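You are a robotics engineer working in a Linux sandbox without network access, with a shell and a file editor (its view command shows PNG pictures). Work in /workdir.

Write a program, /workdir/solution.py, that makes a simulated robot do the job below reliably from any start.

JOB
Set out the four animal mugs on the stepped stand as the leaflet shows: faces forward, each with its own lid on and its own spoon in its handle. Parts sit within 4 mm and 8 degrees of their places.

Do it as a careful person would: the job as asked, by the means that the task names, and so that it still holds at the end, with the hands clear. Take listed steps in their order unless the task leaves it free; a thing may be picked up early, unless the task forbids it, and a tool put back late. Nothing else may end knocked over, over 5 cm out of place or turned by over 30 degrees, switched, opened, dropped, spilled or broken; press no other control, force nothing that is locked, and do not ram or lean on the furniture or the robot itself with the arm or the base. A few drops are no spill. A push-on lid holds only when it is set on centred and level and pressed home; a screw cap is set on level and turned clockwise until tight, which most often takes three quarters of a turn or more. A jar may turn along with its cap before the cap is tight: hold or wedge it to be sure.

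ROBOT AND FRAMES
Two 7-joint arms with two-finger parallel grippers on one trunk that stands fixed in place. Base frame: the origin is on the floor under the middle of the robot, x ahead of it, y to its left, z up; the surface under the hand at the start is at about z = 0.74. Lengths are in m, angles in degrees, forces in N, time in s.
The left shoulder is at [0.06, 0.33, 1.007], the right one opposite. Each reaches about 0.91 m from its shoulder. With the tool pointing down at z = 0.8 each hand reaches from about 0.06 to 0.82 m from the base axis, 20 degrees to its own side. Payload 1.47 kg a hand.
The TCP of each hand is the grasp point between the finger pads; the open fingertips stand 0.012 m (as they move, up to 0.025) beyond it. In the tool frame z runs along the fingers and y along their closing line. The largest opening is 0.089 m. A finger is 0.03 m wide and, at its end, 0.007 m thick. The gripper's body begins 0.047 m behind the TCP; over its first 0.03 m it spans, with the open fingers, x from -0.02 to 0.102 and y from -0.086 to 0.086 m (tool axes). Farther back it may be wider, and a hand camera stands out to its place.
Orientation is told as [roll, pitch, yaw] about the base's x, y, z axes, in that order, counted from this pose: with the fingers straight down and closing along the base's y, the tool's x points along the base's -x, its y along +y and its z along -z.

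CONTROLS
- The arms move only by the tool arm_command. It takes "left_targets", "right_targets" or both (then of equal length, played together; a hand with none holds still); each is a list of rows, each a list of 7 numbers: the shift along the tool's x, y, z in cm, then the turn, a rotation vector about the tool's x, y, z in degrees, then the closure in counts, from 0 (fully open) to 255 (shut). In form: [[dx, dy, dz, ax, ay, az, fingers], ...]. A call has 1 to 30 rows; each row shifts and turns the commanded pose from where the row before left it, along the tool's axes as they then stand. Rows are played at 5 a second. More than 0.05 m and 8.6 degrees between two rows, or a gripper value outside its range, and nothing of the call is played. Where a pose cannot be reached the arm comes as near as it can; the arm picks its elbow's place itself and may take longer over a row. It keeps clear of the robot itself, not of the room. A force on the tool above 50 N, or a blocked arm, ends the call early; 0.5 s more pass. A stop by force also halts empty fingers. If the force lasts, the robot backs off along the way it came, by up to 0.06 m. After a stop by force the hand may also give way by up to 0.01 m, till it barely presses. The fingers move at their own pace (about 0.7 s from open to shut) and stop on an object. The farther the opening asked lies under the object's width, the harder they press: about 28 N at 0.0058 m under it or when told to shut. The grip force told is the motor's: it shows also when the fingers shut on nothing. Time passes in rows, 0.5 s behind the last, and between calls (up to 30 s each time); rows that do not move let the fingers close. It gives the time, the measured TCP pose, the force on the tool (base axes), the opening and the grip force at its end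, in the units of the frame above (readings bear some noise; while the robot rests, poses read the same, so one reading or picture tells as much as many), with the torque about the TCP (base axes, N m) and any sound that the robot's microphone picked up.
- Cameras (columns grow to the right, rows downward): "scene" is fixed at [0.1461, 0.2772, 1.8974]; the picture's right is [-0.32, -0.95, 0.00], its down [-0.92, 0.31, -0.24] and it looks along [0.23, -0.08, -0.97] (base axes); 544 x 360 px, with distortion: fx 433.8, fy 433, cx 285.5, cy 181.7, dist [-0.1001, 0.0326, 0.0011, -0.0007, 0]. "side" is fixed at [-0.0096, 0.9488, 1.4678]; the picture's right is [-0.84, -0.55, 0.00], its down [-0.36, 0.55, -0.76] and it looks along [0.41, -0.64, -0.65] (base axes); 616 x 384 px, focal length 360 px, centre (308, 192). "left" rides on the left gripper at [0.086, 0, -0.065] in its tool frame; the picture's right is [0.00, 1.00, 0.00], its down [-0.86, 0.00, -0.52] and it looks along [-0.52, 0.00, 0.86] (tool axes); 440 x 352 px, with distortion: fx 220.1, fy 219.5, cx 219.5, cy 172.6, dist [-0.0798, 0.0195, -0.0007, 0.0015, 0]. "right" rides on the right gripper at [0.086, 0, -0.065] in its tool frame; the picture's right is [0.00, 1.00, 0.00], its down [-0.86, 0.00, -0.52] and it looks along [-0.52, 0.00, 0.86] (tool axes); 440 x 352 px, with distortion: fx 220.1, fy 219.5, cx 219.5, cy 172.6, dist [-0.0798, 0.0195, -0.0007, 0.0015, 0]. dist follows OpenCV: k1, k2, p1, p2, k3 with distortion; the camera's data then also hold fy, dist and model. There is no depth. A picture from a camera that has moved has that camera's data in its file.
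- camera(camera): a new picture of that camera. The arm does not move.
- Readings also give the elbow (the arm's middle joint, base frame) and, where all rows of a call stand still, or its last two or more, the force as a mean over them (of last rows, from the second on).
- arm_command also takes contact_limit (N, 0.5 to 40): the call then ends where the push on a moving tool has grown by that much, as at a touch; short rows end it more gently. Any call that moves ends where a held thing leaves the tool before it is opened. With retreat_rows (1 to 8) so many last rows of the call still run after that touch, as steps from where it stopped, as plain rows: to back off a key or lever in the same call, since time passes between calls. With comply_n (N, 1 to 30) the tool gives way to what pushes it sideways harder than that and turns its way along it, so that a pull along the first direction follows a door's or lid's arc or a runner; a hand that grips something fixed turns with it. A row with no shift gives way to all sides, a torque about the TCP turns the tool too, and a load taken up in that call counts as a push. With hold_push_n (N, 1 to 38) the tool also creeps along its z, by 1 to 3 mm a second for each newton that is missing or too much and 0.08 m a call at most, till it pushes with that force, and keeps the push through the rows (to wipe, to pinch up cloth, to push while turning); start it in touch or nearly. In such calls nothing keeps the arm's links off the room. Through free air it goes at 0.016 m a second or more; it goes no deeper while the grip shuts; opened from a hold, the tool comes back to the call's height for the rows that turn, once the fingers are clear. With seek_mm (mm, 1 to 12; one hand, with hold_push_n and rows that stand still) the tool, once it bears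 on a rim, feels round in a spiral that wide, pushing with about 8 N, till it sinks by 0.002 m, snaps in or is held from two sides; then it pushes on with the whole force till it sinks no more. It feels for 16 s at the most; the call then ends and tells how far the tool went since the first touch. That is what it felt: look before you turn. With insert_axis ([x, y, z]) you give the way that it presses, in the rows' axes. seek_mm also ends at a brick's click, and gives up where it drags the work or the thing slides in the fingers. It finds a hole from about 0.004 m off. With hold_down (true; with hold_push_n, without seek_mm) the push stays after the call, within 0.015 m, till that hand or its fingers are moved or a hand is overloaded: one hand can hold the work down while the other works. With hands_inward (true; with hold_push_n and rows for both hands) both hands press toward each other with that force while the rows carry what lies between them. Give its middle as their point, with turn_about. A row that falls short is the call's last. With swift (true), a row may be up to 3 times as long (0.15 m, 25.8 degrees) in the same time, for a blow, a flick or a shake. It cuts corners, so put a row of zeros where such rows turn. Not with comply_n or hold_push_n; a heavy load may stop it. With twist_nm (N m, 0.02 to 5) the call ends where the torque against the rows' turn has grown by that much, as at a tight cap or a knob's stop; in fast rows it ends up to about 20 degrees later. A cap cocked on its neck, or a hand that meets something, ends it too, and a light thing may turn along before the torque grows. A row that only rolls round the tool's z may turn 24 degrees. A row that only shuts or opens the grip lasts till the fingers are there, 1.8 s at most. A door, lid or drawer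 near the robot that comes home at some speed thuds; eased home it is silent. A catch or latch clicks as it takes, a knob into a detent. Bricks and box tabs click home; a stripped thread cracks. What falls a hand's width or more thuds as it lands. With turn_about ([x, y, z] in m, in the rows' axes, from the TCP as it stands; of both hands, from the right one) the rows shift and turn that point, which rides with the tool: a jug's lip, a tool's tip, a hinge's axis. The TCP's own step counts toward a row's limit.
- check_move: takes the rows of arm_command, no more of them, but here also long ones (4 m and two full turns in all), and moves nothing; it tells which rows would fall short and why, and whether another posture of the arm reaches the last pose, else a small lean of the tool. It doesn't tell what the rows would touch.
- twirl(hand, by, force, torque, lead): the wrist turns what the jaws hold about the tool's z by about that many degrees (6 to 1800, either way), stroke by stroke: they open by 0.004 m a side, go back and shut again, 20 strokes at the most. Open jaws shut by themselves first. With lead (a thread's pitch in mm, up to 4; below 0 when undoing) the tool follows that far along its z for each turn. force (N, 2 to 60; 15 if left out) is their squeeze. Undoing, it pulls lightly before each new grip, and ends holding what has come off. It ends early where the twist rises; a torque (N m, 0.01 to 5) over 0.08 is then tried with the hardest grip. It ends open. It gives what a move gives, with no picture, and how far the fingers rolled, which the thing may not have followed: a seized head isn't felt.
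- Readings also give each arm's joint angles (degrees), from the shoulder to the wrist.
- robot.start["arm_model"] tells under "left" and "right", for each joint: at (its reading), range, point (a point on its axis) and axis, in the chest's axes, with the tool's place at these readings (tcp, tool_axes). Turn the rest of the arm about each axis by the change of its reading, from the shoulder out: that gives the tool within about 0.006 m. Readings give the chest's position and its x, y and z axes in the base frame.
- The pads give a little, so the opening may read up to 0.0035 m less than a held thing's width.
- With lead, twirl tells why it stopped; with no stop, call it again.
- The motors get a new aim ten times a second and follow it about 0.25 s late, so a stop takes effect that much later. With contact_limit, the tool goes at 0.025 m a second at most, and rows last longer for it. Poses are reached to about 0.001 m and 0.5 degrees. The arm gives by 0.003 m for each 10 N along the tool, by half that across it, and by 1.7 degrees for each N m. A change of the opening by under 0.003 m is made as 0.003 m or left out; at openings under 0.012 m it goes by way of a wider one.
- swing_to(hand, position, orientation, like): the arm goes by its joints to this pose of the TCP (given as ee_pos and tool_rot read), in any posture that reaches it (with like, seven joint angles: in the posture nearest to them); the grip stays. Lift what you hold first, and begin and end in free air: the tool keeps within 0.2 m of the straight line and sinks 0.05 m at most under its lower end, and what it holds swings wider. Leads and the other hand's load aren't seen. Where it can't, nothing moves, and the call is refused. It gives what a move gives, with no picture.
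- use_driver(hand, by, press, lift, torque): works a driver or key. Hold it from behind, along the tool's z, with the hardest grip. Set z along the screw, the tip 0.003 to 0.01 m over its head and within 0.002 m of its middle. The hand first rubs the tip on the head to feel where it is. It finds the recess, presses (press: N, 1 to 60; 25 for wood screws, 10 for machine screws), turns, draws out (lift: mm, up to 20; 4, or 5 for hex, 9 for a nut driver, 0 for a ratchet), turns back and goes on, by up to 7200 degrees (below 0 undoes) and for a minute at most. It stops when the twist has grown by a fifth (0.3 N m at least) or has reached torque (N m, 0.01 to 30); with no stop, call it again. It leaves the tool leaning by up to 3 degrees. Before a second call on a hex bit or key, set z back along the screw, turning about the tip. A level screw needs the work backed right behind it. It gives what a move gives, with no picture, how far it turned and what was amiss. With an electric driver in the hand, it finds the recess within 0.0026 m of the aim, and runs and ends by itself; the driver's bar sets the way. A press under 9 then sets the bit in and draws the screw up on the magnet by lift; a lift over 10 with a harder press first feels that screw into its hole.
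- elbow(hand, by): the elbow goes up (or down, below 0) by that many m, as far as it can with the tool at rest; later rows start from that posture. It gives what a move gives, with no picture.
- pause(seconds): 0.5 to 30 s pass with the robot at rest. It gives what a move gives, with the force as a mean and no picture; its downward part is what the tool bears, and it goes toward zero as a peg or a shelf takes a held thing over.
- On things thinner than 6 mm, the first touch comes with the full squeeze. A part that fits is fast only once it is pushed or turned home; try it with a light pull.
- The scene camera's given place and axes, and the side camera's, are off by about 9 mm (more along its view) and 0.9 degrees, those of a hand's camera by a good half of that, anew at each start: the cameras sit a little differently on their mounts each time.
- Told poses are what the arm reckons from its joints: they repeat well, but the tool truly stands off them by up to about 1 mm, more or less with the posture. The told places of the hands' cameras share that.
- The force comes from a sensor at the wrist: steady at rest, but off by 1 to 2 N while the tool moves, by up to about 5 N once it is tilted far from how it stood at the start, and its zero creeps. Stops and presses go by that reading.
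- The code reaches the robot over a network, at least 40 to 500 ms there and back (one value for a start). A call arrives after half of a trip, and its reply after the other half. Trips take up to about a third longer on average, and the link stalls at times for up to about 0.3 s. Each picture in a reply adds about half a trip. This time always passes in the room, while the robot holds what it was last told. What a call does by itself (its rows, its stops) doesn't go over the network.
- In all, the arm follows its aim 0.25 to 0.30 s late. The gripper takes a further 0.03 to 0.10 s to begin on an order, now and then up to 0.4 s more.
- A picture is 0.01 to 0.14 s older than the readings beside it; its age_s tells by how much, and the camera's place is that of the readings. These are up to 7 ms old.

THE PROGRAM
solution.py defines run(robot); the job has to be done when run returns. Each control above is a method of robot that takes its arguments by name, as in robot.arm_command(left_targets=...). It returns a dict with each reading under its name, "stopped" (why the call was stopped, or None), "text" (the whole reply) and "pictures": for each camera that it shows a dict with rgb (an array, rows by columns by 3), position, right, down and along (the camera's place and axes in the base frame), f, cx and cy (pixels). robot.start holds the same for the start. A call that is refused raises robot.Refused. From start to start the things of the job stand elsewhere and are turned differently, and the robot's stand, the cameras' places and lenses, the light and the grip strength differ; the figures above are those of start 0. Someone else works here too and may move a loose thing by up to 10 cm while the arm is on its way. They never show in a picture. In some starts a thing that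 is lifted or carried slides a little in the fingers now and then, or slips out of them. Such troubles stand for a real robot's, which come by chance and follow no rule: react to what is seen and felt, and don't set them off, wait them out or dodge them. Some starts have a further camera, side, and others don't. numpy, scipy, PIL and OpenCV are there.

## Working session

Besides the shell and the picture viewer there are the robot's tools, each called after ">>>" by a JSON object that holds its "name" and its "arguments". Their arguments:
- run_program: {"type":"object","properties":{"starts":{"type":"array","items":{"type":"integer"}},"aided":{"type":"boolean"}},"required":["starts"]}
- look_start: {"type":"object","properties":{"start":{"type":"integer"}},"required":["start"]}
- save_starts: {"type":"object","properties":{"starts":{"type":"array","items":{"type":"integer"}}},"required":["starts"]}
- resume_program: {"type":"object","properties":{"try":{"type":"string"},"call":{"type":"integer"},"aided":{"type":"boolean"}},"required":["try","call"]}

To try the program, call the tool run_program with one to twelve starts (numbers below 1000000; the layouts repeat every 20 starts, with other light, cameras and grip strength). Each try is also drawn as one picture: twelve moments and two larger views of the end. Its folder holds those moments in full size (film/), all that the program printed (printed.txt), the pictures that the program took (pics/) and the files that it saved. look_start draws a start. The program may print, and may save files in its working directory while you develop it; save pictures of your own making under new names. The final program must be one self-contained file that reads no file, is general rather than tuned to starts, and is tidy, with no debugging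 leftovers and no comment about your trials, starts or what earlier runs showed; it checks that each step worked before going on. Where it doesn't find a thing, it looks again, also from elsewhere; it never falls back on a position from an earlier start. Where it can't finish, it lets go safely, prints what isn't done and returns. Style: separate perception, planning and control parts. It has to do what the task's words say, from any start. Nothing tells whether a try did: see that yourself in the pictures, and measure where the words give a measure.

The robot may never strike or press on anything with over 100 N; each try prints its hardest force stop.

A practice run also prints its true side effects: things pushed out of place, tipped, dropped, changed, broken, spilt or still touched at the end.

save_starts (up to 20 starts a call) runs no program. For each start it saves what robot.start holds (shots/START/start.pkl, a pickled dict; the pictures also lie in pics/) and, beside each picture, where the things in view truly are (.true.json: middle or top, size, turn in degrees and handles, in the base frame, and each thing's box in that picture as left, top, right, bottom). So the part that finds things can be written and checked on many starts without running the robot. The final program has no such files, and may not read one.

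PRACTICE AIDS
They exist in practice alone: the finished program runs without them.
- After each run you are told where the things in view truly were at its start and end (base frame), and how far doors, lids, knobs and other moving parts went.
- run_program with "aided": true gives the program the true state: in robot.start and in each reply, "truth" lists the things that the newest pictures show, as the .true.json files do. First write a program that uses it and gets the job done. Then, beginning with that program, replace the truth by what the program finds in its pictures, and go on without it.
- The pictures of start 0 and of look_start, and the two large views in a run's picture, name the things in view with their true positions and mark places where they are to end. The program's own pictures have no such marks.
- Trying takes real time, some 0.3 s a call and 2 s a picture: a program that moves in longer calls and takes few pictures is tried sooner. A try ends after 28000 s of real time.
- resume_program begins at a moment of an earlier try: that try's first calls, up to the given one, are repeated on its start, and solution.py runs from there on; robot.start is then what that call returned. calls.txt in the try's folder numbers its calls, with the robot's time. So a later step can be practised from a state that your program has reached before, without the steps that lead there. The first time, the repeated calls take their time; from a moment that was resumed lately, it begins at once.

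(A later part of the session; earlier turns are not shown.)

View /workdir/runs/029_start365/film.png

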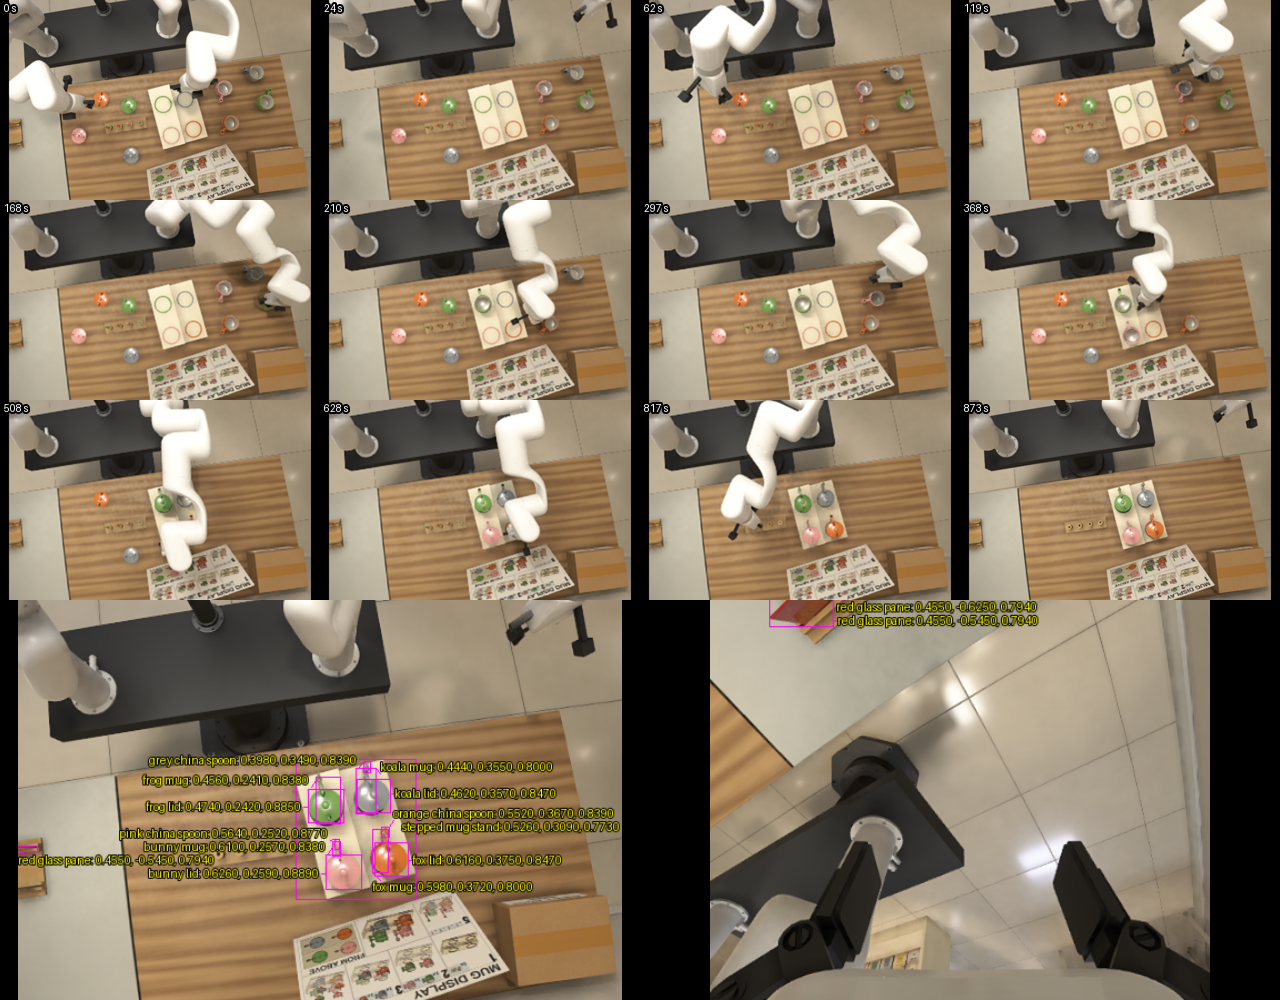

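>>> {"name": "run_program", "arguments": {"starts": [4101,4122,4143,4164,4185,4206,4227,4248,4269,4290,4311,4332]}}

```text
start 4101: the program ran to its end; ended at 699 s after 456 calls; force stops 0; side effects: none; picture: runs/030_start4101/film.png
truly, at the start (base frame, m): stepped mug stand middle [0.403, 0.19, 0.773], turned 4.0 degrees; bunny mug middle [0.291, 0.486, 0.776], turned -119.0 degrees; bunny lid middle [0.393, -0.208, 0.762], turned 0.0 degrees; pink china spoon middle [0.488, -0.04, 0.803], turned -93.0 degrees; frog mug middle [0.511, 0.625, 0.776], turned -161.0 degrees; frog lid middle [0.267, -0.025, 0.758], turned -90.0 degrees; green china spoon middle [0.483, -0.144, 0.803], turned -93.0 degrees; fox mug middle [0.547, 0.44, 0.776], turned 109.0 degrees; fox lid middle [0.579, -0.038, 0.758], turned -3.0 degrees; orange china spoon middle [0.485, -0.092, 0.803], turned -93.0 degrees; koala mug middle [0.315, 0.669, 0.776], turned -174.0 degrees; koala lid middle [0.386, -0.018, 0.758], turned -90.0 degrees; grey china spoon middle [0.491, 0.012, 0.803], turned -93.0 degrees; spoon block middle [0.488, -0.066, 0.758], turned -93.0 degrees; mug display leaflet middle [0.737, 0.11, 0.873], turned -90.0 degrees
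truly, at the end (base frame, m): stepped mug stand middle [0.403, 0.19, 0.773], turned 4.0 degrees; bunny mug middle [0.321, 0.243, 0.838], turned 4.0 degrees; bunny lid middle [0.303, 0.243, 0.889], turned 4.0 degrees; pink china spoon middle [0.367, 0.247, 0.877], turned 5.0 degrees; frog mug middle [0.478, 0.256, 0.838], turned 3.0 degrees; frog lid middle [0.462, 0.255, 0.885], turned 3.0 degrees; green china spoon middle [0.525, 0.259, 0.877], turned 4.0 degrees; fox mug middle [0.329, 0.129, 0.8], turned 4.0 degrees; fox lid middle [0.311, 0.127, 0.847], turned 4.0 degrees; orange china spoon middle [0.376, 0.132, 0.839], turned 4.0 degrees; koala mug middle [0.484, 0.141, 0.8], turned 4.0 degrees; koala lid middle [0.466, 0.14, 0.847], turned 4.0 degrees; grey china spoon middle [0.53, 0.146, 0.839], turned 4.0 degrees; red glass pane middle [0.355, -0.645, 0.794], turned -90.0 degrees; red glass pane middle [0.355, -0.725, 0.794], turned -90.0 degrees; red glass pane middle [0.355, -0.805, 0.794], turned -90.0 degrees
All parts are in their places.

start 4122: the program ran to its end; ended at 687 s after 436 calls; force stops 0; side effects: none; picture: runs/030_start4122/film.png
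truly, at the start (base frame, m): stepped mug stand middle [0.377, 0.2, 0.773], turned -92.0 degrees; bunny mug middle [0.307, 0.455, 0.776], turned -7.0 degrees; bunny lid middle [0.403, -0.236, 0.762], turned -95.0 degrees; pink china spoon middle [0.546, -0.092, 0.803], turned -82.0 degrees; frog mug middle [0.455, 0.688, 0.776], turned -66.0 degrees; frog lid middle [0.28, -0.033, 0.758], turned -92.0 degrees; green china spoon middle [0.56, -0.195, 0.803], turned -82.0 degrees; fox mug middle [0.452, 0.469, 0.776], turned -110.0 degrees; fox lid middle [0.39, -0.125, 0.758], turned -117.0 degrees; orange china spoon middle [0.553, -0.144, 0.803], turned -82.0 degrees; koala mug middle [0.301, 0.628, 0.776], turned 108.0 degrees; koala lid middle [0.581, 0.08, 0.758], turned -161.0 degrees; grey china spoon middle [0.539, -0.041, 0.803], turned -82.0 degrees; spoon block middle [0.551, -0.118, 0.758], turned -82.0 degrees; mug display leaflet middle [0.765, 0.182, 0.873], turned -90.0 degrees
truly, at the end (base frame, m): stepped mug stand middle [0.377, 0.2, 0.773], turned -92.0 degrees; bunny mug middle [0.439, 0.275, 0.838], turned -92.0 degrees; bunny lid middle [0.44, 0.293, 0.889], turned -92.0 degrees; pink china spoon middle [0.438, 0.228, 0.877], turned -92.0 degrees; frog mug middle [0.435, 0.12, 0.838], turned -92.0 degrees; frog lid middle [0.435, 0.137, 0.885], turned -93.0 degrees; green china spoon middle [0.433, 0.073, 0.877], turned -92.0 degrees; fox mug middle [0.324, 0.279, 0.8], turned -92.0 degrees; fox lid middle [0.324, 0.297, 0.847], turned -93.0 degrees; orange china spoon middle [0.322, 0.233, 0.839], turned -93.0 degrees; koala mug middle [0.32, 0.123, 0.8], turned -91.0 degrees; koala lid middle [0.321, 0.14, 0.847], turned -91.0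 degrees; grey china spoon middle [0.32, 0.076, 0.839], turned -92.0 degrees; red glass pane middle [0.355, -0.645, 0.794], turned -90.0 degrees; red glass pane middle [0.355, -0.725, 0.794], turned -90.0 degrees; red glass pane middle [0.355, -0.805, 0.794], turned -90.0 degrees
All parts are in their places.

start 4143: the program ran to its end; ended at 729 s after 425 calls; force stops 0; side effects: none; picture: runs/030_start4143/film.png
truly, at the start (base frame, m): stepped mug stand middle [0.385, 0.16, 0.773], turned -90.0 degrees; bunny mug middle [0.273, 0.386, 0.776], turned -94.0 degrees; bunny lid middle [0.573, 0.027, 0.762], turned -43.0 degrees; pink china spoon middle [0.452, -0.098, 0.803], turned -101.0 degrees; frog mug middle [0.444, 0.543, 0.776], turned -53.0 degrees; frog lid middle [0.323, -0.111, 0.758], turned -35.0 degrees; green china spoon middle [0.432, -0.2, 0.803], turned -101.0 degrees; fox mug middle [0.583, 0.392, 0.776], turned 39.0 degrees; fox lid middle [0.563, -0.089, 0.758], turned -5.0 degrees; orange china spoon middle [0.442, -0.149, 0.803], turned -101.0 degrees; koala mug middle [0.295, 0.539, 0.776], turned 64.0 degrees; koala lid middle [0.298, -0.252, 0.758], turned -117.0 degrees; grey china spoon middle [0.461, -0.047, 0.803], turned -101.0 degrees; spoon block middle [0.448, -0.123, 0.758], turned -101.0 degrees; mug display leaflet middle [0.754, 0.071, 0.873], turned -92.0 degrees
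truly, at the end (base frame, m): stepped mug stand middle [0.385, 0.16, 0.773], turned -90.0 degrees; bunny mug middle [0.446, 0.239, 0.838], turned -90.0 degrees; bunny lid middle [0.446, 0.256, 0.889], turned -91.0 degrees; pink china spoon middle [0.446, 0.192, 0.877], turned -91.0 degrees; frog mug middle [0.445, 0.083, 0.838], turned -89.0 degrees; frog lid middle [0.445, 0.101, 0.885], turned -90.0 degrees; green china spoon middle [0.446, 0.036, 0.877], turned -90.0 degrees; fox mug middle [0.33, 0.239, 0.8], turned -90.0 degrees; fox lid middle [0.331, 0.257, 0.847], turned -90.0 degrees; orange china spoon middle [0.33, 0.193, 0.839], turned -90.0 degrees; koala mug middle [0.33, 0.082, 0.8], turned -90.0 degrees; koala lid middle [0.33, 0.1, 0.847], turned -90.0 degrees; grey china spoon middle [0.33, 0.035, 0.839], turned -90.0 degrees; red glass pane middle [0.355, -0.695, 0.794], turned -90.0 degrees; red glass pane middle [0.355, -0.775, 0.794], turned -90.0 degrees; red glass pane middle [0.355, -0.855, 0.794], turned -90.0 degrees
All parts are in their places.

start 4164: the program ran to its end; ended at 839 s after 545 calls; force stops 0; side effects: none; picture: runs/030_start4164/film.png
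truly, at the start (base frame, m): stepped mug stand middle [0.448, 0.255, 0.773], turned -92.0 degrees; bunny mug middle [0.309, 0.503, 0.776], turned -129.0 degrees; bunny lid middle [0.399, -0.205, 0.762], turned 112.0 degrees; pink china spoon middle [0.516, -0.041, 0.803], turned -73.0 degrees; frog mug middle [0.508, 0.65, 0.776], turned -57.0 degrees; frog lid middle [0.252, 0.006, 0.758], turned -94.0 degrees; green china spoon middle [0.546, -0.14, 0.803], turned -73.0 degrees; fox mug middle [0.497, 0.498, 0.776], turned 7.0 degrees; fox lid middle [0.266, -0.13, 0.758], turned -172.0 degrees; orange china spoon middle [0.531, -0.091, 0.803], turned -73.0 degrees; koala mug middle [0.293, 0.694, 0.776], turned -75.0 degrees; koala lid middle [0.373, 0.004, 0.758], turned -76.0 degrees; grey china spoon middle [0.501, 0.009, 0.803], turned -73.0 degrees; mug display leaflet middle [0.732, 0.279, 0.873], turned -84.0 degrees; spoon block middle [0.525, -0.065, 0.758], turned -73.0 degrees
truly, at the end (base frame, m): stepped mug stand middle [0.448, 0.255, 0.773], turned -92.0 degrees; bunny mug middle [0.512, 0.33, 0.838], turned -92.0 degrees; bunny lid middle [0.513, 0.346, 0.889], turned -92.0 degrees; pink china spoon middle [0.511, 0.284, 0.877], turned -93.0 degrees; frog mug middle [0.505, 0.174, 0.838], turned -92.0 degrees; frog lid middle [0.452, 0.026, 0.758], turned 53.0 degrees; green china spoon middle [0.504, 0.127, 0.877], turned -92.0 degrees; fox mug middle [0.396, 0.335, 0.8], turned -93.0 degrees; fox lid middle [0.397, 0.352, 0.847], turned -94.0 degrees; orange china spoon middle [0.393, 0.289, 0.839], turned -93.0 degrees; koala mug middle [0.39, 0.179, 0.8], turned -92.0 degrees; koala lid middle [0.391, 0.197, 0.847], turned -93.0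 degrees; grey china spoon middle [0.388, 0.133, 0.839], turned -92.0 degrees; red glass pane middle [0.355, -0.675, 0.794], turned -90.0 degrees; red glass pane middle [0.355, -0.595, 0.794], turned -90.0 degrees; red glass pane middle [0.355, -0.755, 0.794], turned -90.0 degrees
Not in place: the frog lid (not found)

start 4185: the program ran to its end; ended at 676 s after 445 calls; force stops 0; side effects: none; picture: runs/030_start4185/film.png
truly, at the start (base frame, m): stepped mug stand middle [0.526, 0.309, 0.773], turned -174.0 degrees; bunny mug middle [0.454, 0.548, 0.776], turned -26.0 degrees; bunny lid middle [0.562, -0.203, 0.762], turned -110.0 degrees; pink china spoon middle [0.543, 0.067, 0.803], turned -90.0 degrees; frog mug middle [0.523, 0.761, 0.776], turned 151.0 degrees; frog lid middle [0.447, 0.069, 0.758], turned -158.0 degrees; green china spoon middle [0.544, -0.037, 0.803], turned -90.0 degrees; fox mug middle [0.623, 0.543, 0.776], turned -55.0 degrees; fox lid middle [0.394, -0.068, 0.758], turned -20.0 degrees; orange china spoon middle [0.544, 0.015, 0.803], turned -90.0 degrees; koala mug middle [0.376, 0.715, 0.776], turned -116.0 degrees; koala lid middle [0.697, 0.049, 0.758], turned 91.0 degrees; grey china spoon middle [0.543, 0.119, 0.803], turned -90.0 degrees; spoon block middle [0.545, 0.041, 0.758], turned -90.0 degrees
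truly, at the end (base frame, m): stepped mug stand middle [0.526, 0.309, 0.773], turned -174.0 degrees; bunny mug middle [0.61, 0.258, 0.838], turned -174.0 degrees; bunny lid middle [0.626, 0.259, 0.889], turned -174.0 degrees; pink china spoon middle [0.563, 0.252, 0.877], turned -174.0 degrees; frog mug middle [0.456, 0.241, 0.838], turned -174.0 degrees; frog lid middle [0.474, 0.244, 0.885], turned -174.0 degrees; green china spoon middle [0.41, 0.237, 0.877], turned -174.0 degrees; fox mug middle [0.597, 0.372, 0.8], turned -173.0 degrees; fox lid middle [0.614, 0.375, 0.847], turned -173.0 degrees; orange china spoon middle [0.551, 0.366, 0.839], turned -174.0 degrees; koala mug middle [0.442, 0.354, 0.8], turned -175.0 degrees; koala lid middle [0.46, 0.356, 0.847], turned -175.0 degrees; grey china spoon middle [0.396, 0.35, 0.839], turned -174.0 degrees; red glass pane middle [0.455, -0.625, 0.794], turned -90.0 degrees; red glass pane middle [0.455, -0.705, 0.794], turned -90.0 degrees; red glass pane middle [0.455, -0.545, 0.794], turned -90.0 degrees
All parts are in their places.

start 4206: the program ran to its end; ended at 668 s after 439 calls; force stops 0; side effects: none; picture: runs/030_start4206/film.png
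truly, at the start (base frame, m): stepped mug stand middle [0.562, 0.244, 0.773], turned -11.0 degrees; bunny mug middle [0.381, 0.515, 0.776], turned -110.0 degrees; bunny lid middle [0.497, -0.113, 0.762], turned -130.0 degrees; pink china spoon middle [0.649, -0.028, 0.803], turned -99.0 degrees; frog mug middle [0.656, 0.609, 0.776], turned -148.0 degrees; frog lid middle [0.371, 0.031, 0.758], turned -89.0 degrees; green china spoon middle [0.633, -0.13, 0.803], turned -99.0 degrees; fox mug middle [0.529, 0.547, 0.776], turned -85.0 degrees; fox lid middle [0.376, -0.085, 0.758], turned -69.0 degrees; orange china spoon middle [0.641, -0.079, 0.803], turned -99.0 degrees; koala mug middle [0.444, 0.713, 0.776], turned -36.0 degrees; koala lid middle [0.541, 0.024, 0.758], turned -98.0 degrees; grey china spoon middle [0.658, 0.024, 0.803], turned -99.0 degrees
truly, at the end (base frame, m): stepped mug stand middle [0.562, 0.244, 0.773], turned -11.0 degrees; bunny mug middle [0.498, 0.318, 0.838], turned -11.0 degrees; bunny lid middle [0.481, 0.321, 0.889], turned -11.0 degrees; pink china spoon middle [0.544, 0.31, 0.877], turned -11.0 degrees; frog mug middle [0.65, 0.288, 0.838], turned -10.0 degrees; frog lid middle [0.633, 0.291, 0.885], turned -11.0 degrees; green china spoon middle [0.697, 0.28, 0.877], turned -11.0 degrees; fox mug middle [0.477, 0.206, 0.8], turned -11.0 degrees; fox lid middle [0.459, 0.209, 0.847], turned -10.0 degrees; orange china spoon middle [0.523, 0.197, 0.839], turned -11.0 degrees; koala mug middle [0.628, 0.175, 0.8], turned -10.0 degrees; koala lid middle [0.611, 0.178, 0.847], turned -11.0 degrees; grey china spoon middle [0.675, 0.167, 0.839], turned -11.0 degrees; red glass pane middle [0.455, -0.675, 0.794], turned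 -90.0 degrees; red glass pane middle [0.455, -0.595, 0.794], turned -90.0 degrees; red glass pane middle [0.455, -0.755, 0.794], turned -90.0 degrees
All parts are in their places.

start 4227: the program ran to its end; ended at 693 s after 429 calls; force stops 0; side effects: none; picture: runs/030_start4227/film.png
truly, at the start (base frame, m): stepped mug stand middle [0.435, 0.26, 0.773], turned -90.0 degrees; bunny mug middle [0.379, 0.482, 0.776], turned -179.0 degrees; bunny lid middle [0.437, -0.074, 0.762], turned -92.0 degrees; pink china spoon middle [0.55, -0.018, 0.803], turned -77.0 degrees; frog mug middle [0.556, 0.621, 0.776], turned 83.0 degrees; frog lid middle [0.328, 0.014, 0.758], turned -4.0 degrees; green china spoon middle [0.574, -0.119, 0.803], turned -77.0 degrees; fox mug middle [0.552, 0.486, 0.776], turned -23.0 degrees; fox lid middle [0.331, -0.107, 0.758], turned 164.0 degrees; orange china spoon middle [0.562, -0.069, 0.803], turned -77.0 degrees; koala mug middle [0.392, 0.649, 0.776], turned 159.0 degrees; koala lid middle [0.443, 0.029, 0.758], turned -79.0 degrees; grey china spoon middle [0.538, 0.032, 0.803], turned -77.0 degrees; spoon block middle [0.557, -0.043, 0.758], turned -77.0 degrees; mug display leaflet middle [0.778, 0.2, 0.873], turned -92.0 degrees
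truly, at the end (base frame, m): stepped mug stand middle [0.435, 0.26, 0.773], turned -90.0 degrees; bunny mug middle [0.495, 0.338, 0.838], turned -90.0 degrees; bunny lid middle [0.495, 0.356, 0.889], turned -91.0 degrees; pink china spoon middle [0.495, 0.291, 0.877], turned -90.0 degrees; frog mug middle [0.495, 0.182, 0.838], turned -91.0 degrees; frog lid middle [0.495, 0.199, 0.885], turned -92.0 degrees; green china spoon middle [0.494, 0.135, 0.877], turned -90.0 degrees; fox mug middle [0.38, 0.338, 0.8], turned -90.0 degrees; fox lid middle [0.38, 0.356, 0.847], turned -90.0 degrees; orange china spoon middle [0.38, 0.292, 0.839], turned -90.0 degrees; koala mug middle [0.379, 0.183, 0.8], turned -91.0 degrees; koala lid middle [0.38, 0.2, 0.847], turned -92.0 degrees; grey china spoon middle [0.378, 0.136, 0.839], turned -91.0 degrees; red glass pane middle [0.405, -0.675, 0.794], turned -90.0 degrees; red glass pane middle [0.405, -0.595, 0.794], turned -90.0 degrees; pane rack middle [0.455, -0.675, 0.751], turned -90.0 degrees
All parts are in their places.

start 4248: the program ran to its end; ended at 751 s after 473 calls; force stops 0; side effects: none; picture: runs/030_start4248/film.png
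truly, at the start (base frame, m): stepped mug stand middle [0.407, 0.249, 0.773], turned 88.0 degrees; bunny mug middle [0.475, 0.523, 0.776], turned -118.0 degrees; bunny lid middle [0.47, -0.03, 0.762], turned -126.0 degrees; pink china spoon middle [0.576, 0.031, 0.803], turned -89.0 degrees; frog mug middle [0.539, 0.672, 0.776], turned 27.0 degrees; frog lid middle [0.307, 0.016, 0.758], turned -88.0 degrees; green china spoon middle [0.577, -0.073, 0.803], turned -89.0 degrees; fox mug middle [0.622, 0.42, 0.776], turned -105.0 degrees; fox lid middle [0.509, -0.24, 0.758], turned -90.0 degrees; orange china spoon middle [0.577, -0.021, 0.803], turned -89.0 degrees; koala mug middle [0.351, 0.629, 0.776], turned -82.0 degrees; koala lid middle [0.618, 0.248, 0.758], turned 78.0 degrees; grey china spoon middle [0.576, 0.083, 0.803], turned -89.0 degrees; spoon block middle [0.578, 0.005, 0.758], turned -89.0 degrees; mug display leaflet middle [0.812, 0.112, 0.873], turned -94.0 degrees
truly, at the end (base frame, m): stepped mug stand middle [0.407, 0.249, 0.773], turned 88.0 degrees; bunny mug middle [0.344, 0.174, 0.838], turned 88.0 degrees; bunny lid middle [0.343, 0.157, 0.889], turned 88.0 degrees; pink china spoon middle [0.345, 0.221, 0.877], turned 87.0 degrees; frog mug middle [0.35, 0.33, 0.838], turned 87.0 degrees; frog lid middle [0.348, 0.312, 0.885], turned 87.0 degrees; green china spoon middle [0.352, 0.377, 0.877], turned 87.0 degrees; fox mug middle [0.459, 0.17, 0.8], turned 87.0 degrees; fox lid middle [0.459, 0.152, 0.847], turned 88.0 degrees; orange china spoon middle [0.462, 0.217, 0.839], turned 87.0 degrees; koala mug middle [0.466, 0.325, 0.8], turned 87.0 degrees; koala lid middle [0.465, 0.307, 0.847], turned 87.0 degrees; grey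 china spoon middle [0.468, 0.372, 0.839], turned 87.0 degrees; red glass pane middle [0.405, -0.675, 0.794], turned -90.0 degrees; red glass pane middle [0.405, -0.595, 0.794], turned -90.0 degrees; red glass pane middle [0.405, -0.755, 0.794], turned -90.0 degrees
All parts are in their places.

start 4269: the program ran to its end; ended at 737 s after 480 calls; force stops 0; side effects: none; picture: runs/030_start4269/film.png
truly, at the start (base frame, m): stepped mug stand middle [0.491, 0.306, 0.773], turned -174.0 degrees; bunny mug middle [0.267, 0.376, 0.776], turned 83.0 degrees; bunny lid middle [0.424, -0.072, 0.762], turned -75.0 degrees; pink china spoon middle [0.557, 0.064, 0.803], turned -109.0 degrees; frog mug middle [0.497, 0.694, 0.776], turned 166.0 degrees; frog lid middle [0.278, 0.08, 0.758], turned -93.0 degrees; green china spoon middle [0.523, -0.034, 0.803], turned -109.0 degrees; fox mug middle [0.562, 0.534, 0.776], turned 134.0 degrees; fox lid middle [0.314, -0.056, 0.758], turned -178.0 degrees; orange china spoon middle [0.54, 0.015, 0.803], turned -109.0 degrees; koala mug middle [0.31, 0.653, 0.776], turned -109.0 degrees; koala lid middle [0.396, 0.044, 0.758], turned -83.0 degrees; grey china spoon middle [0.574, 0.113, 0.803], turned -109.0 degrees; spoon block middle [0.55, 0.039, 0.758], turned -109.0 degrees; mug display leaflet middle [0.778, 0.301, 0.873], turned -91.0 degrees
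truly, at the end (base frame, m): stepped mug stand middle [0.491, 0.306, 0.773], turned -174.0 degrees; bunny mug middle [0.575, 0.254, 0.838], turned -174.0 degrees; bunny lid middle [0.592, 0.255, 0.889], turned -174.0 degrees; pink china spoon middle [0.529, 0.248, 0.877], turned -174.0 degrees; frog mug middle [0.419, 0.238, 0.838], turned -175.0 degrees; frog lid middle [0.437, 0.239, 0.885], turned -175.0 degrees; green china spoon middle [0.372, 0.233, 0.877], turned -174.0 degrees; fox mug middle [0.563, 0.368, 0.8], turned -174.0 degrees; fox lid middle [0.58, 0.37, 0.847], turned -174.0 degrees; orange china spoon middle [0.517, 0.364, 0.839], turned -174.0 degrees; koala mug middle [0.409, 0.352, 0.8], turned -174.0 degrees; koala lid middle [0.427, 0.355, 0.847], turned -174.0 degrees; grey china spoon middle [0.362, 0.347, 0.839], turned -174.0 degrees; red glass pane middle [0.355, -0.625, 0.794], turned -90.0 degrees; red glass pane middle [0.355, -0.705, 0.794], turned -90.0 degrees; red glass pane middle [0.355, -0.545, 0.794], turned -90.0 degrees
All parts are in their places.

start 4290: the program ran to its end; ended at 1507 s after 978 calls; force stops 0; side effects: none; picture: runs/030_start4290/film.png
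truly, at the start (base frame, m): stepped mug stand middle [0.558, 0.202, 0.773], turned -92.0 degrees; bunny mug middle [0.754, 0.369, 0.776], turned 10.0 degrees; bunny lid middle [0.601, -0.122, 0.762], turned -91.0 degrees; pink china spoon middle [0.722, -0.087, 0.803], turned -74.0 degrees; frog mug middle [0.791, 0.542, 0.776], turned 55.0 degrees; frog lid middle [0.522, -0.013, 0.758], turned 179.0 degrees; green china spoon middle [0.75, -0.187, 0.803], turned -74.0 degrees; fox mug middle [0.613, 0.684, 0.776], turned 110.0 degrees; fox lid middle [0.491, -0.131, 0.758], turned -111.0 degrees; orange china spoon middle [0.736, -0.137, 0.803], turned -74.0 degrees; koala mug middle [0.546, 0.544, 0.776], turned 171.0 degrees; koala lid middle [0.519, -0.271, 0.758], turned 113.0 degrees; grey china spoon middle [0.708, -0.037, 0.803], turned -74.0 degrees; spoon block middle [0.73, -0.111, 0.758], turned -74.0 degrees
truly, at the end (base frame, m): stepped mug stand middle [0.558, 0.202, 0.773], turned -92.0 degrees; bunny mug middle [0.62, 0.277, 0.838], turned -92.0 degrees; bunny lid middle [0.621, 0.294, 0.889], turned -93.0 degrees; pink china spoon middle [0.618, 0.231, 0.877], turned -92.0 degrees; frog mug middle [0.617, 0.123, 0.838], turned -92.0 degrees; frog lid middle [0.618, 0.14, 0.885], turned -93.0 degrees; green china spoon middle [0.616, 0.077, 0.877], turned -93.0 degrees; fox mug middle [0.504, 0.281, 0.8], turned -92.0 degrees; fox lid middle [0.506, 0.299, 0.847], turned -93.0 degrees; orange china spoon middle [0.502, 0.235, 0.839], turned -93.0 degrees; koala mug middle [0.501, 0.126, 0.8], turned -92.0 degrees; koala lid middle [0.502, 0.143, 0.847], turned -92.0 degrees; grey china spoon middle [0.704, -0.038, 0.803], turned -74.0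 degrees
Not in place: the koala spoon (no way to bring the koala lying spoon to its place)

start 4311: the program ran to its end; ended at 704 s after 429 calls; force stops 0; side effects: none; picture: runs/030_start4311/film.png
truly, at the start (base frame, m): stepped mug stand middle [0.413, 0.151, 0.773], turned -90.0 degrees; bunny mug middle [0.308, 0.437, 0.776], turned -112.0 degrees; bunny lid middle [0.316, -0.305, 0.762], turned 146.0 degrees; pink china spoon middle [0.506, -0.134, 0.803], turned -89.0 degrees; frog mug middle [0.513, 0.52, 0.776], turned -176.0 degrees; frog lid middle [0.268, -0.066, 0.758], turned -88.0 degrees; green china spoon middle [0.507, -0.238, 0.803], turned -89.0 degrees; fox mug middle [0.415, 0.4, 0.776], turned -91.0 degrees; fox lid middle [0.298, -0.182, 0.758], turned -85.0 degrees; orange china spoon middle [0.507, -0.186, 0.803], turned -89.0 degrees; koala mug middle [0.335, 0.588, 0.776], turned -159.0 degrees; koala lid middle [0.416, -0.114, 0.758], turned -87.0 degrees; grey china spoon middle [0.505, -0.082, 0.803], turned -89.0 degrees; mug display leaflet middle [0.684, 0.182, 0.873], turned -100.0 degrees; spoon block middle [0.508, -0.16, 0.758], turned -89.0 degrees
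truly, at the end (base frame, m): stepped mug stand middle [0.413, 0.151, 0.773], turned -90.0 degrees; bunny mug middle [0.473, 0.228, 0.838], turned -90.0 degrees; bunny lid middle [0.474, 0.245, 0.889], turned -91.0 degrees; pink china spoon middle [0.473, 0.181, 0.877], turned -90.0 degrees; frog mug middle [0.473, 0.073, 0.838], turned -90.0 degrees; frog lid middle [0.472, 0.09, 0.885], turned -91.0 degrees; green china spoon middle [0.472, 0.027, 0.877], turned -90.0 degrees; fox mug middle [0.358, 0.229, 0.8], turned -90.0 degrees; fox lid middle [0.359, 0.247, 0.847], turned -90.0 degrees; orange china spoon middle [0.359, 0.182, 0.839], turned -90.0 degrees; koala mug middle [0.358, 0.073, 0.8], turned -90.0 degrees; koala lid middle [0.359, 0.091, 0.847], turned -90.0 degrees; grey china spoon middle [0.358, 0.026, 0.839], turned -90.0 degrees; red glass pane middle [0.355, -0.695, 0.794], turned -90.0 degrees; red glass pane middle [0.355, -0.775, 0.794], turned -90.0 degrees; red glass pane middle [0.355, -0.855, 0.794], turned -90.0 degrees
All parts are in their places.

start 4332: the program ran to its end; ended at 666 s after 428 calls; force stops 0; side effects: none; picture: runs/030_start4332/film.png
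truly, at the start (base frame, m): stepped mug stand middle [0.383, 0.203, 0.773], turned -91.0 degrees; bunny mug middle [0.402, 0.49, 0.776], turned -4.0 degrees; bunny lid middle [0.579, 0.117, 0.762], turned 85.0 degrees; pink china spoon middle [0.489, -0.064, 0.803], turned -90.0 degrees; frog mug middle [0.441, 0.669, 0.776], turned -127.0 degrees; frog lid middle [0.26, -0.142, 0.758], turned 80.0 degrees; green china spoon middle [0.489, -0.168, 0.803], turned -90.0 degrees; fox mug middle [0.565, 0.481, 0.776], turned 13.0 degrees; fox lid middle [0.375, -0.151, 0.758], turned -130.0 degrees; orange china spoon middle [0.489, -0.116, 0.803], turned -90.0 degrees; koala mug middle [0.25, 0.695, 0.776], turned 78.0 degrees; koala lid middle [0.371, -0.026, 0.758], turned -79.0 degrees; grey china spoon middle [0.489, -0.012, 0.803], turned -90.0 degrees; spoon block middle [0.49, -0.09, 0.758], turned -90.0 degrees; mug display leaflet middle [0.761, 0.272, 0.873], turned -85.0 degrees
truly, at the end (base frame, m): stepped mug stand middle [0.383, 0.203, 0.773], turned -91.0 degrees; bunny mug middle [0.445, 0.278, 0.838], turned -91.0 degrees; bunny lid middle [0.446, 0.295, 0.889], turned -92.0 degrees; pink china spoon middle [0.444, 0.231, 0.877], turned -92.0 degrees; frog mug middle [0.442, 0.123, 0.838], turned -92.0 degrees; frog lid middle [0.443, 0.141, 0.885], turned -92.0 degrees; green china spoon middle [0.441, 0.077, 0.877], turned -92.0 degrees; fox mug middle [0.329, 0.282, 0.8], turned -91.0 degrees; fox lid middle [0.33, 0.299, 0.847], turned -92.0 degrees; orange china spoon middle [0.328, 0.235, 0.839], turned -92.0 degrees; koala mug middle [0.327, 0.125, 0.8], turned -91.0 degrees; koala lid middle [0.328, 0.143, 0.847], turned -91.0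 degrees; grey china spoon middle [0.326, 0.079, 0.839], turned -91.0 degrees; red glass pane middle [0.355, -0.645, 0.794], turned -90.0 degrees; red glass pane middle [0.355, -0.725, 0.794], turned -90.0 degrees; teal glass pane middle [0.455, -0.645, 0.794], turned -90.0 degrees
All parts are in their places.
```

View /workdir/runs/030_start4164/film.png

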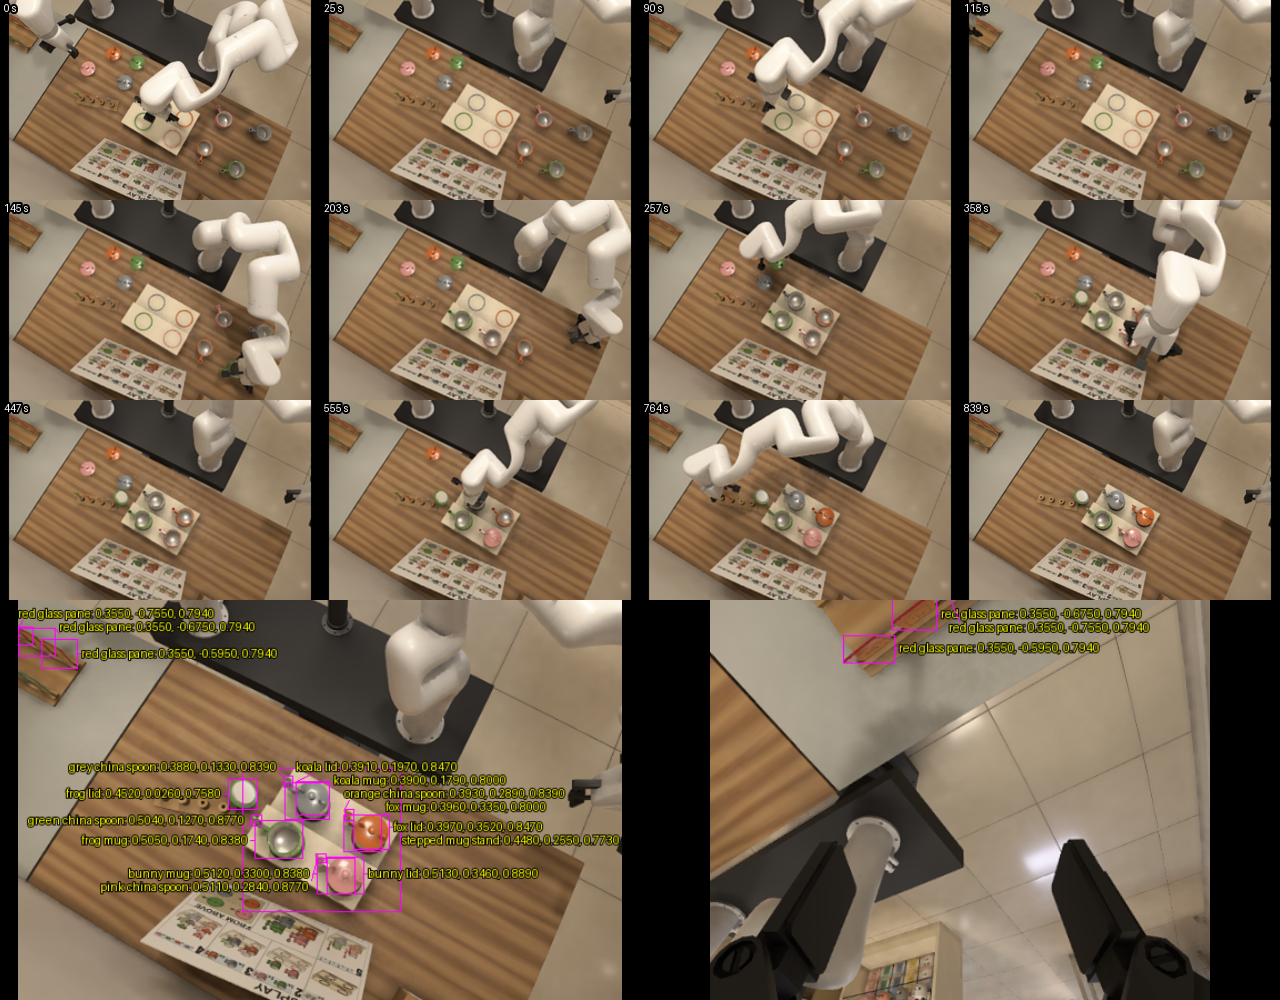

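View /workdir/runs/030_start4290/film.png

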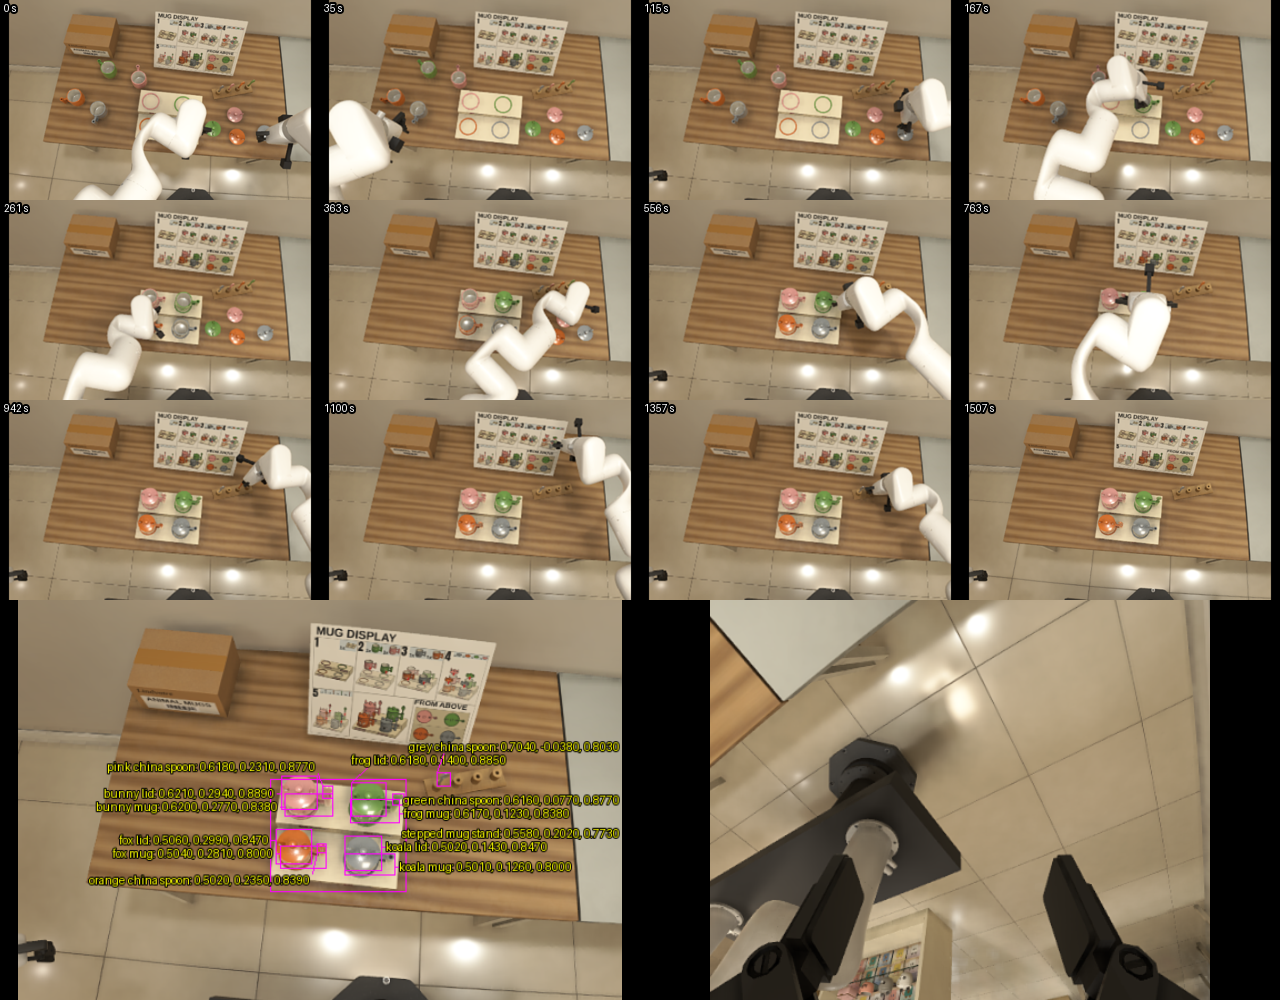

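```bash
cd /workdir; ls runs/030_start4164/pics | wc -l; ls runs/030_start4164/pics | tr '\n' ' ' | cut -c1-3000; echo; cat runs/030_start4164/pics/$(ls runs/030_start4164/pics | grep json | sed -n 30p); ls runs/030_start4290/pics | wc -l
```

```text
254
000_left.json 000_left.png 000_right.json 000_right.png 000_scene.json 000_scene.png 000_side.json 000_side.png 008_right.json 008_right.png 012_right.json 012_right.png 015_right.json 015_right.png 019_right.json 019_right.png 028_left.json 028_left.png 034_left.json 034_left.png 039_left.json 039_left.png 043_left.json 043_left.png 046_left.json 046_left.png 050_left.json 050_left.png 054_left.json 054_left.png 057_left.json 057_left.png 061_left.json 061_left.png 066_left.json 066_left.png 075_right.json 075_right.png 079_right.json 079_right.png 082_right.json 082_right.png 086_right.json 086_right.png 094_left.json 094_left.png 097_left.json 097_left.png 104_left.json 104_left.png 109_left.json 109_left.png 113_left.json 113_left.png 117_left.json 117_left.png 120_left.json 120_left.png 128_left.json 128_left.png 133_left.json 133_left.png 137_left.json 137_left.png 140_left.json 140_left.png 144_left.json 144_left.png 153_left.json 153_left.png 157_left.json 157_left.png 161_left.json 161_left.png 166_left.json 166_left.png 169_left.json 169_left.png 177_left.json 177_left.png 181_left.json 181_left.png 185_left.json 185_left.png 190_left.json 190_left.png 194_left.json 194_left.png 198_left.json 198_left.png 202_left.json 202_left.png 216_left.json 216_left.png 219_left.json 219_left.png 222_left.json 222_left.png 226_left.json 226_left.png 233_right.json 233_right.png 237_right.json 237_right.png 240_right.json 240_right.png 243_right.json 243_right.png 251_left.json 251_left.png 256_left.json 256_left.png 260_left.json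 260_left.png 264_left.json 264_left.png 267_left.json 267_left.png 270_left.json 270_left.png 278_right.json 278_right.png 283_right.json 283_right.png 290_left.json 290_left.png 295_left.json 295_left.png 303_right.json 303_right.png 310_left.json 310_left.png 313_left.json 313_left.png 316_left.json 316_left.png 323_right.json 323_right.png 326_right.json 326_right.png 333_left.json 333_left.png 337_left.json 337_left.png 342_left.json 342_left.png 346_left.json 346_left.png 350_left.json 350_left.png 354_left.json 354_left.png 360_left.json 360_left.png 364_left.json 364_left.png 371_left.json 371_left.png 376_left.json 376_left.png 379_left.json 379_left.png 383_left.json 383_left.png 386_left.json 386_left.png 393_left.json 393_left.png 398_left.json 398_left.png 405_left.json 405_left.png 409_left.json 409_left.png 413_left.json 413_left.png 418_left.json 418_left.png 422_left.json 422_left.png 428_left.json 428_left.png 432_left.json 432_left.png 440_left.json 440_left.png 445_left.json 445_left.png 450_left.json 450_left.png 453_left.json 453_left.png 459_left.json 459_left.png 464_left.json 464_left.png 468_left.json 468_left.png 473_left.json 473_left.png 476_left.json 476_left.png 481_left.json 481_left.png 484_left.json 484_left.png 492_left.json 492_left.png 496_left.json 496_left.png 500_left.json 500_left.png 505_left.json 505_left.png 508_left.json 508_left.png 513_left.json 513_left.png 516_left.json 516_l

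{"position": [0.5382, 0.2645, 0.9564], "right": [-0.9519, -0.3062, -0.0029], "down": [-0.2637, 0.8149, 0.516], "along": [-0.1557, 0.492, -0.8566], "f": 220.1, "cx": 219.5, "cy": 172.6, "fy": 219.5, "dist": [-0.0798, 0.0195, -0.0007, 0.0015, 0], "model": "radial", "age_s": 0.023}446
```

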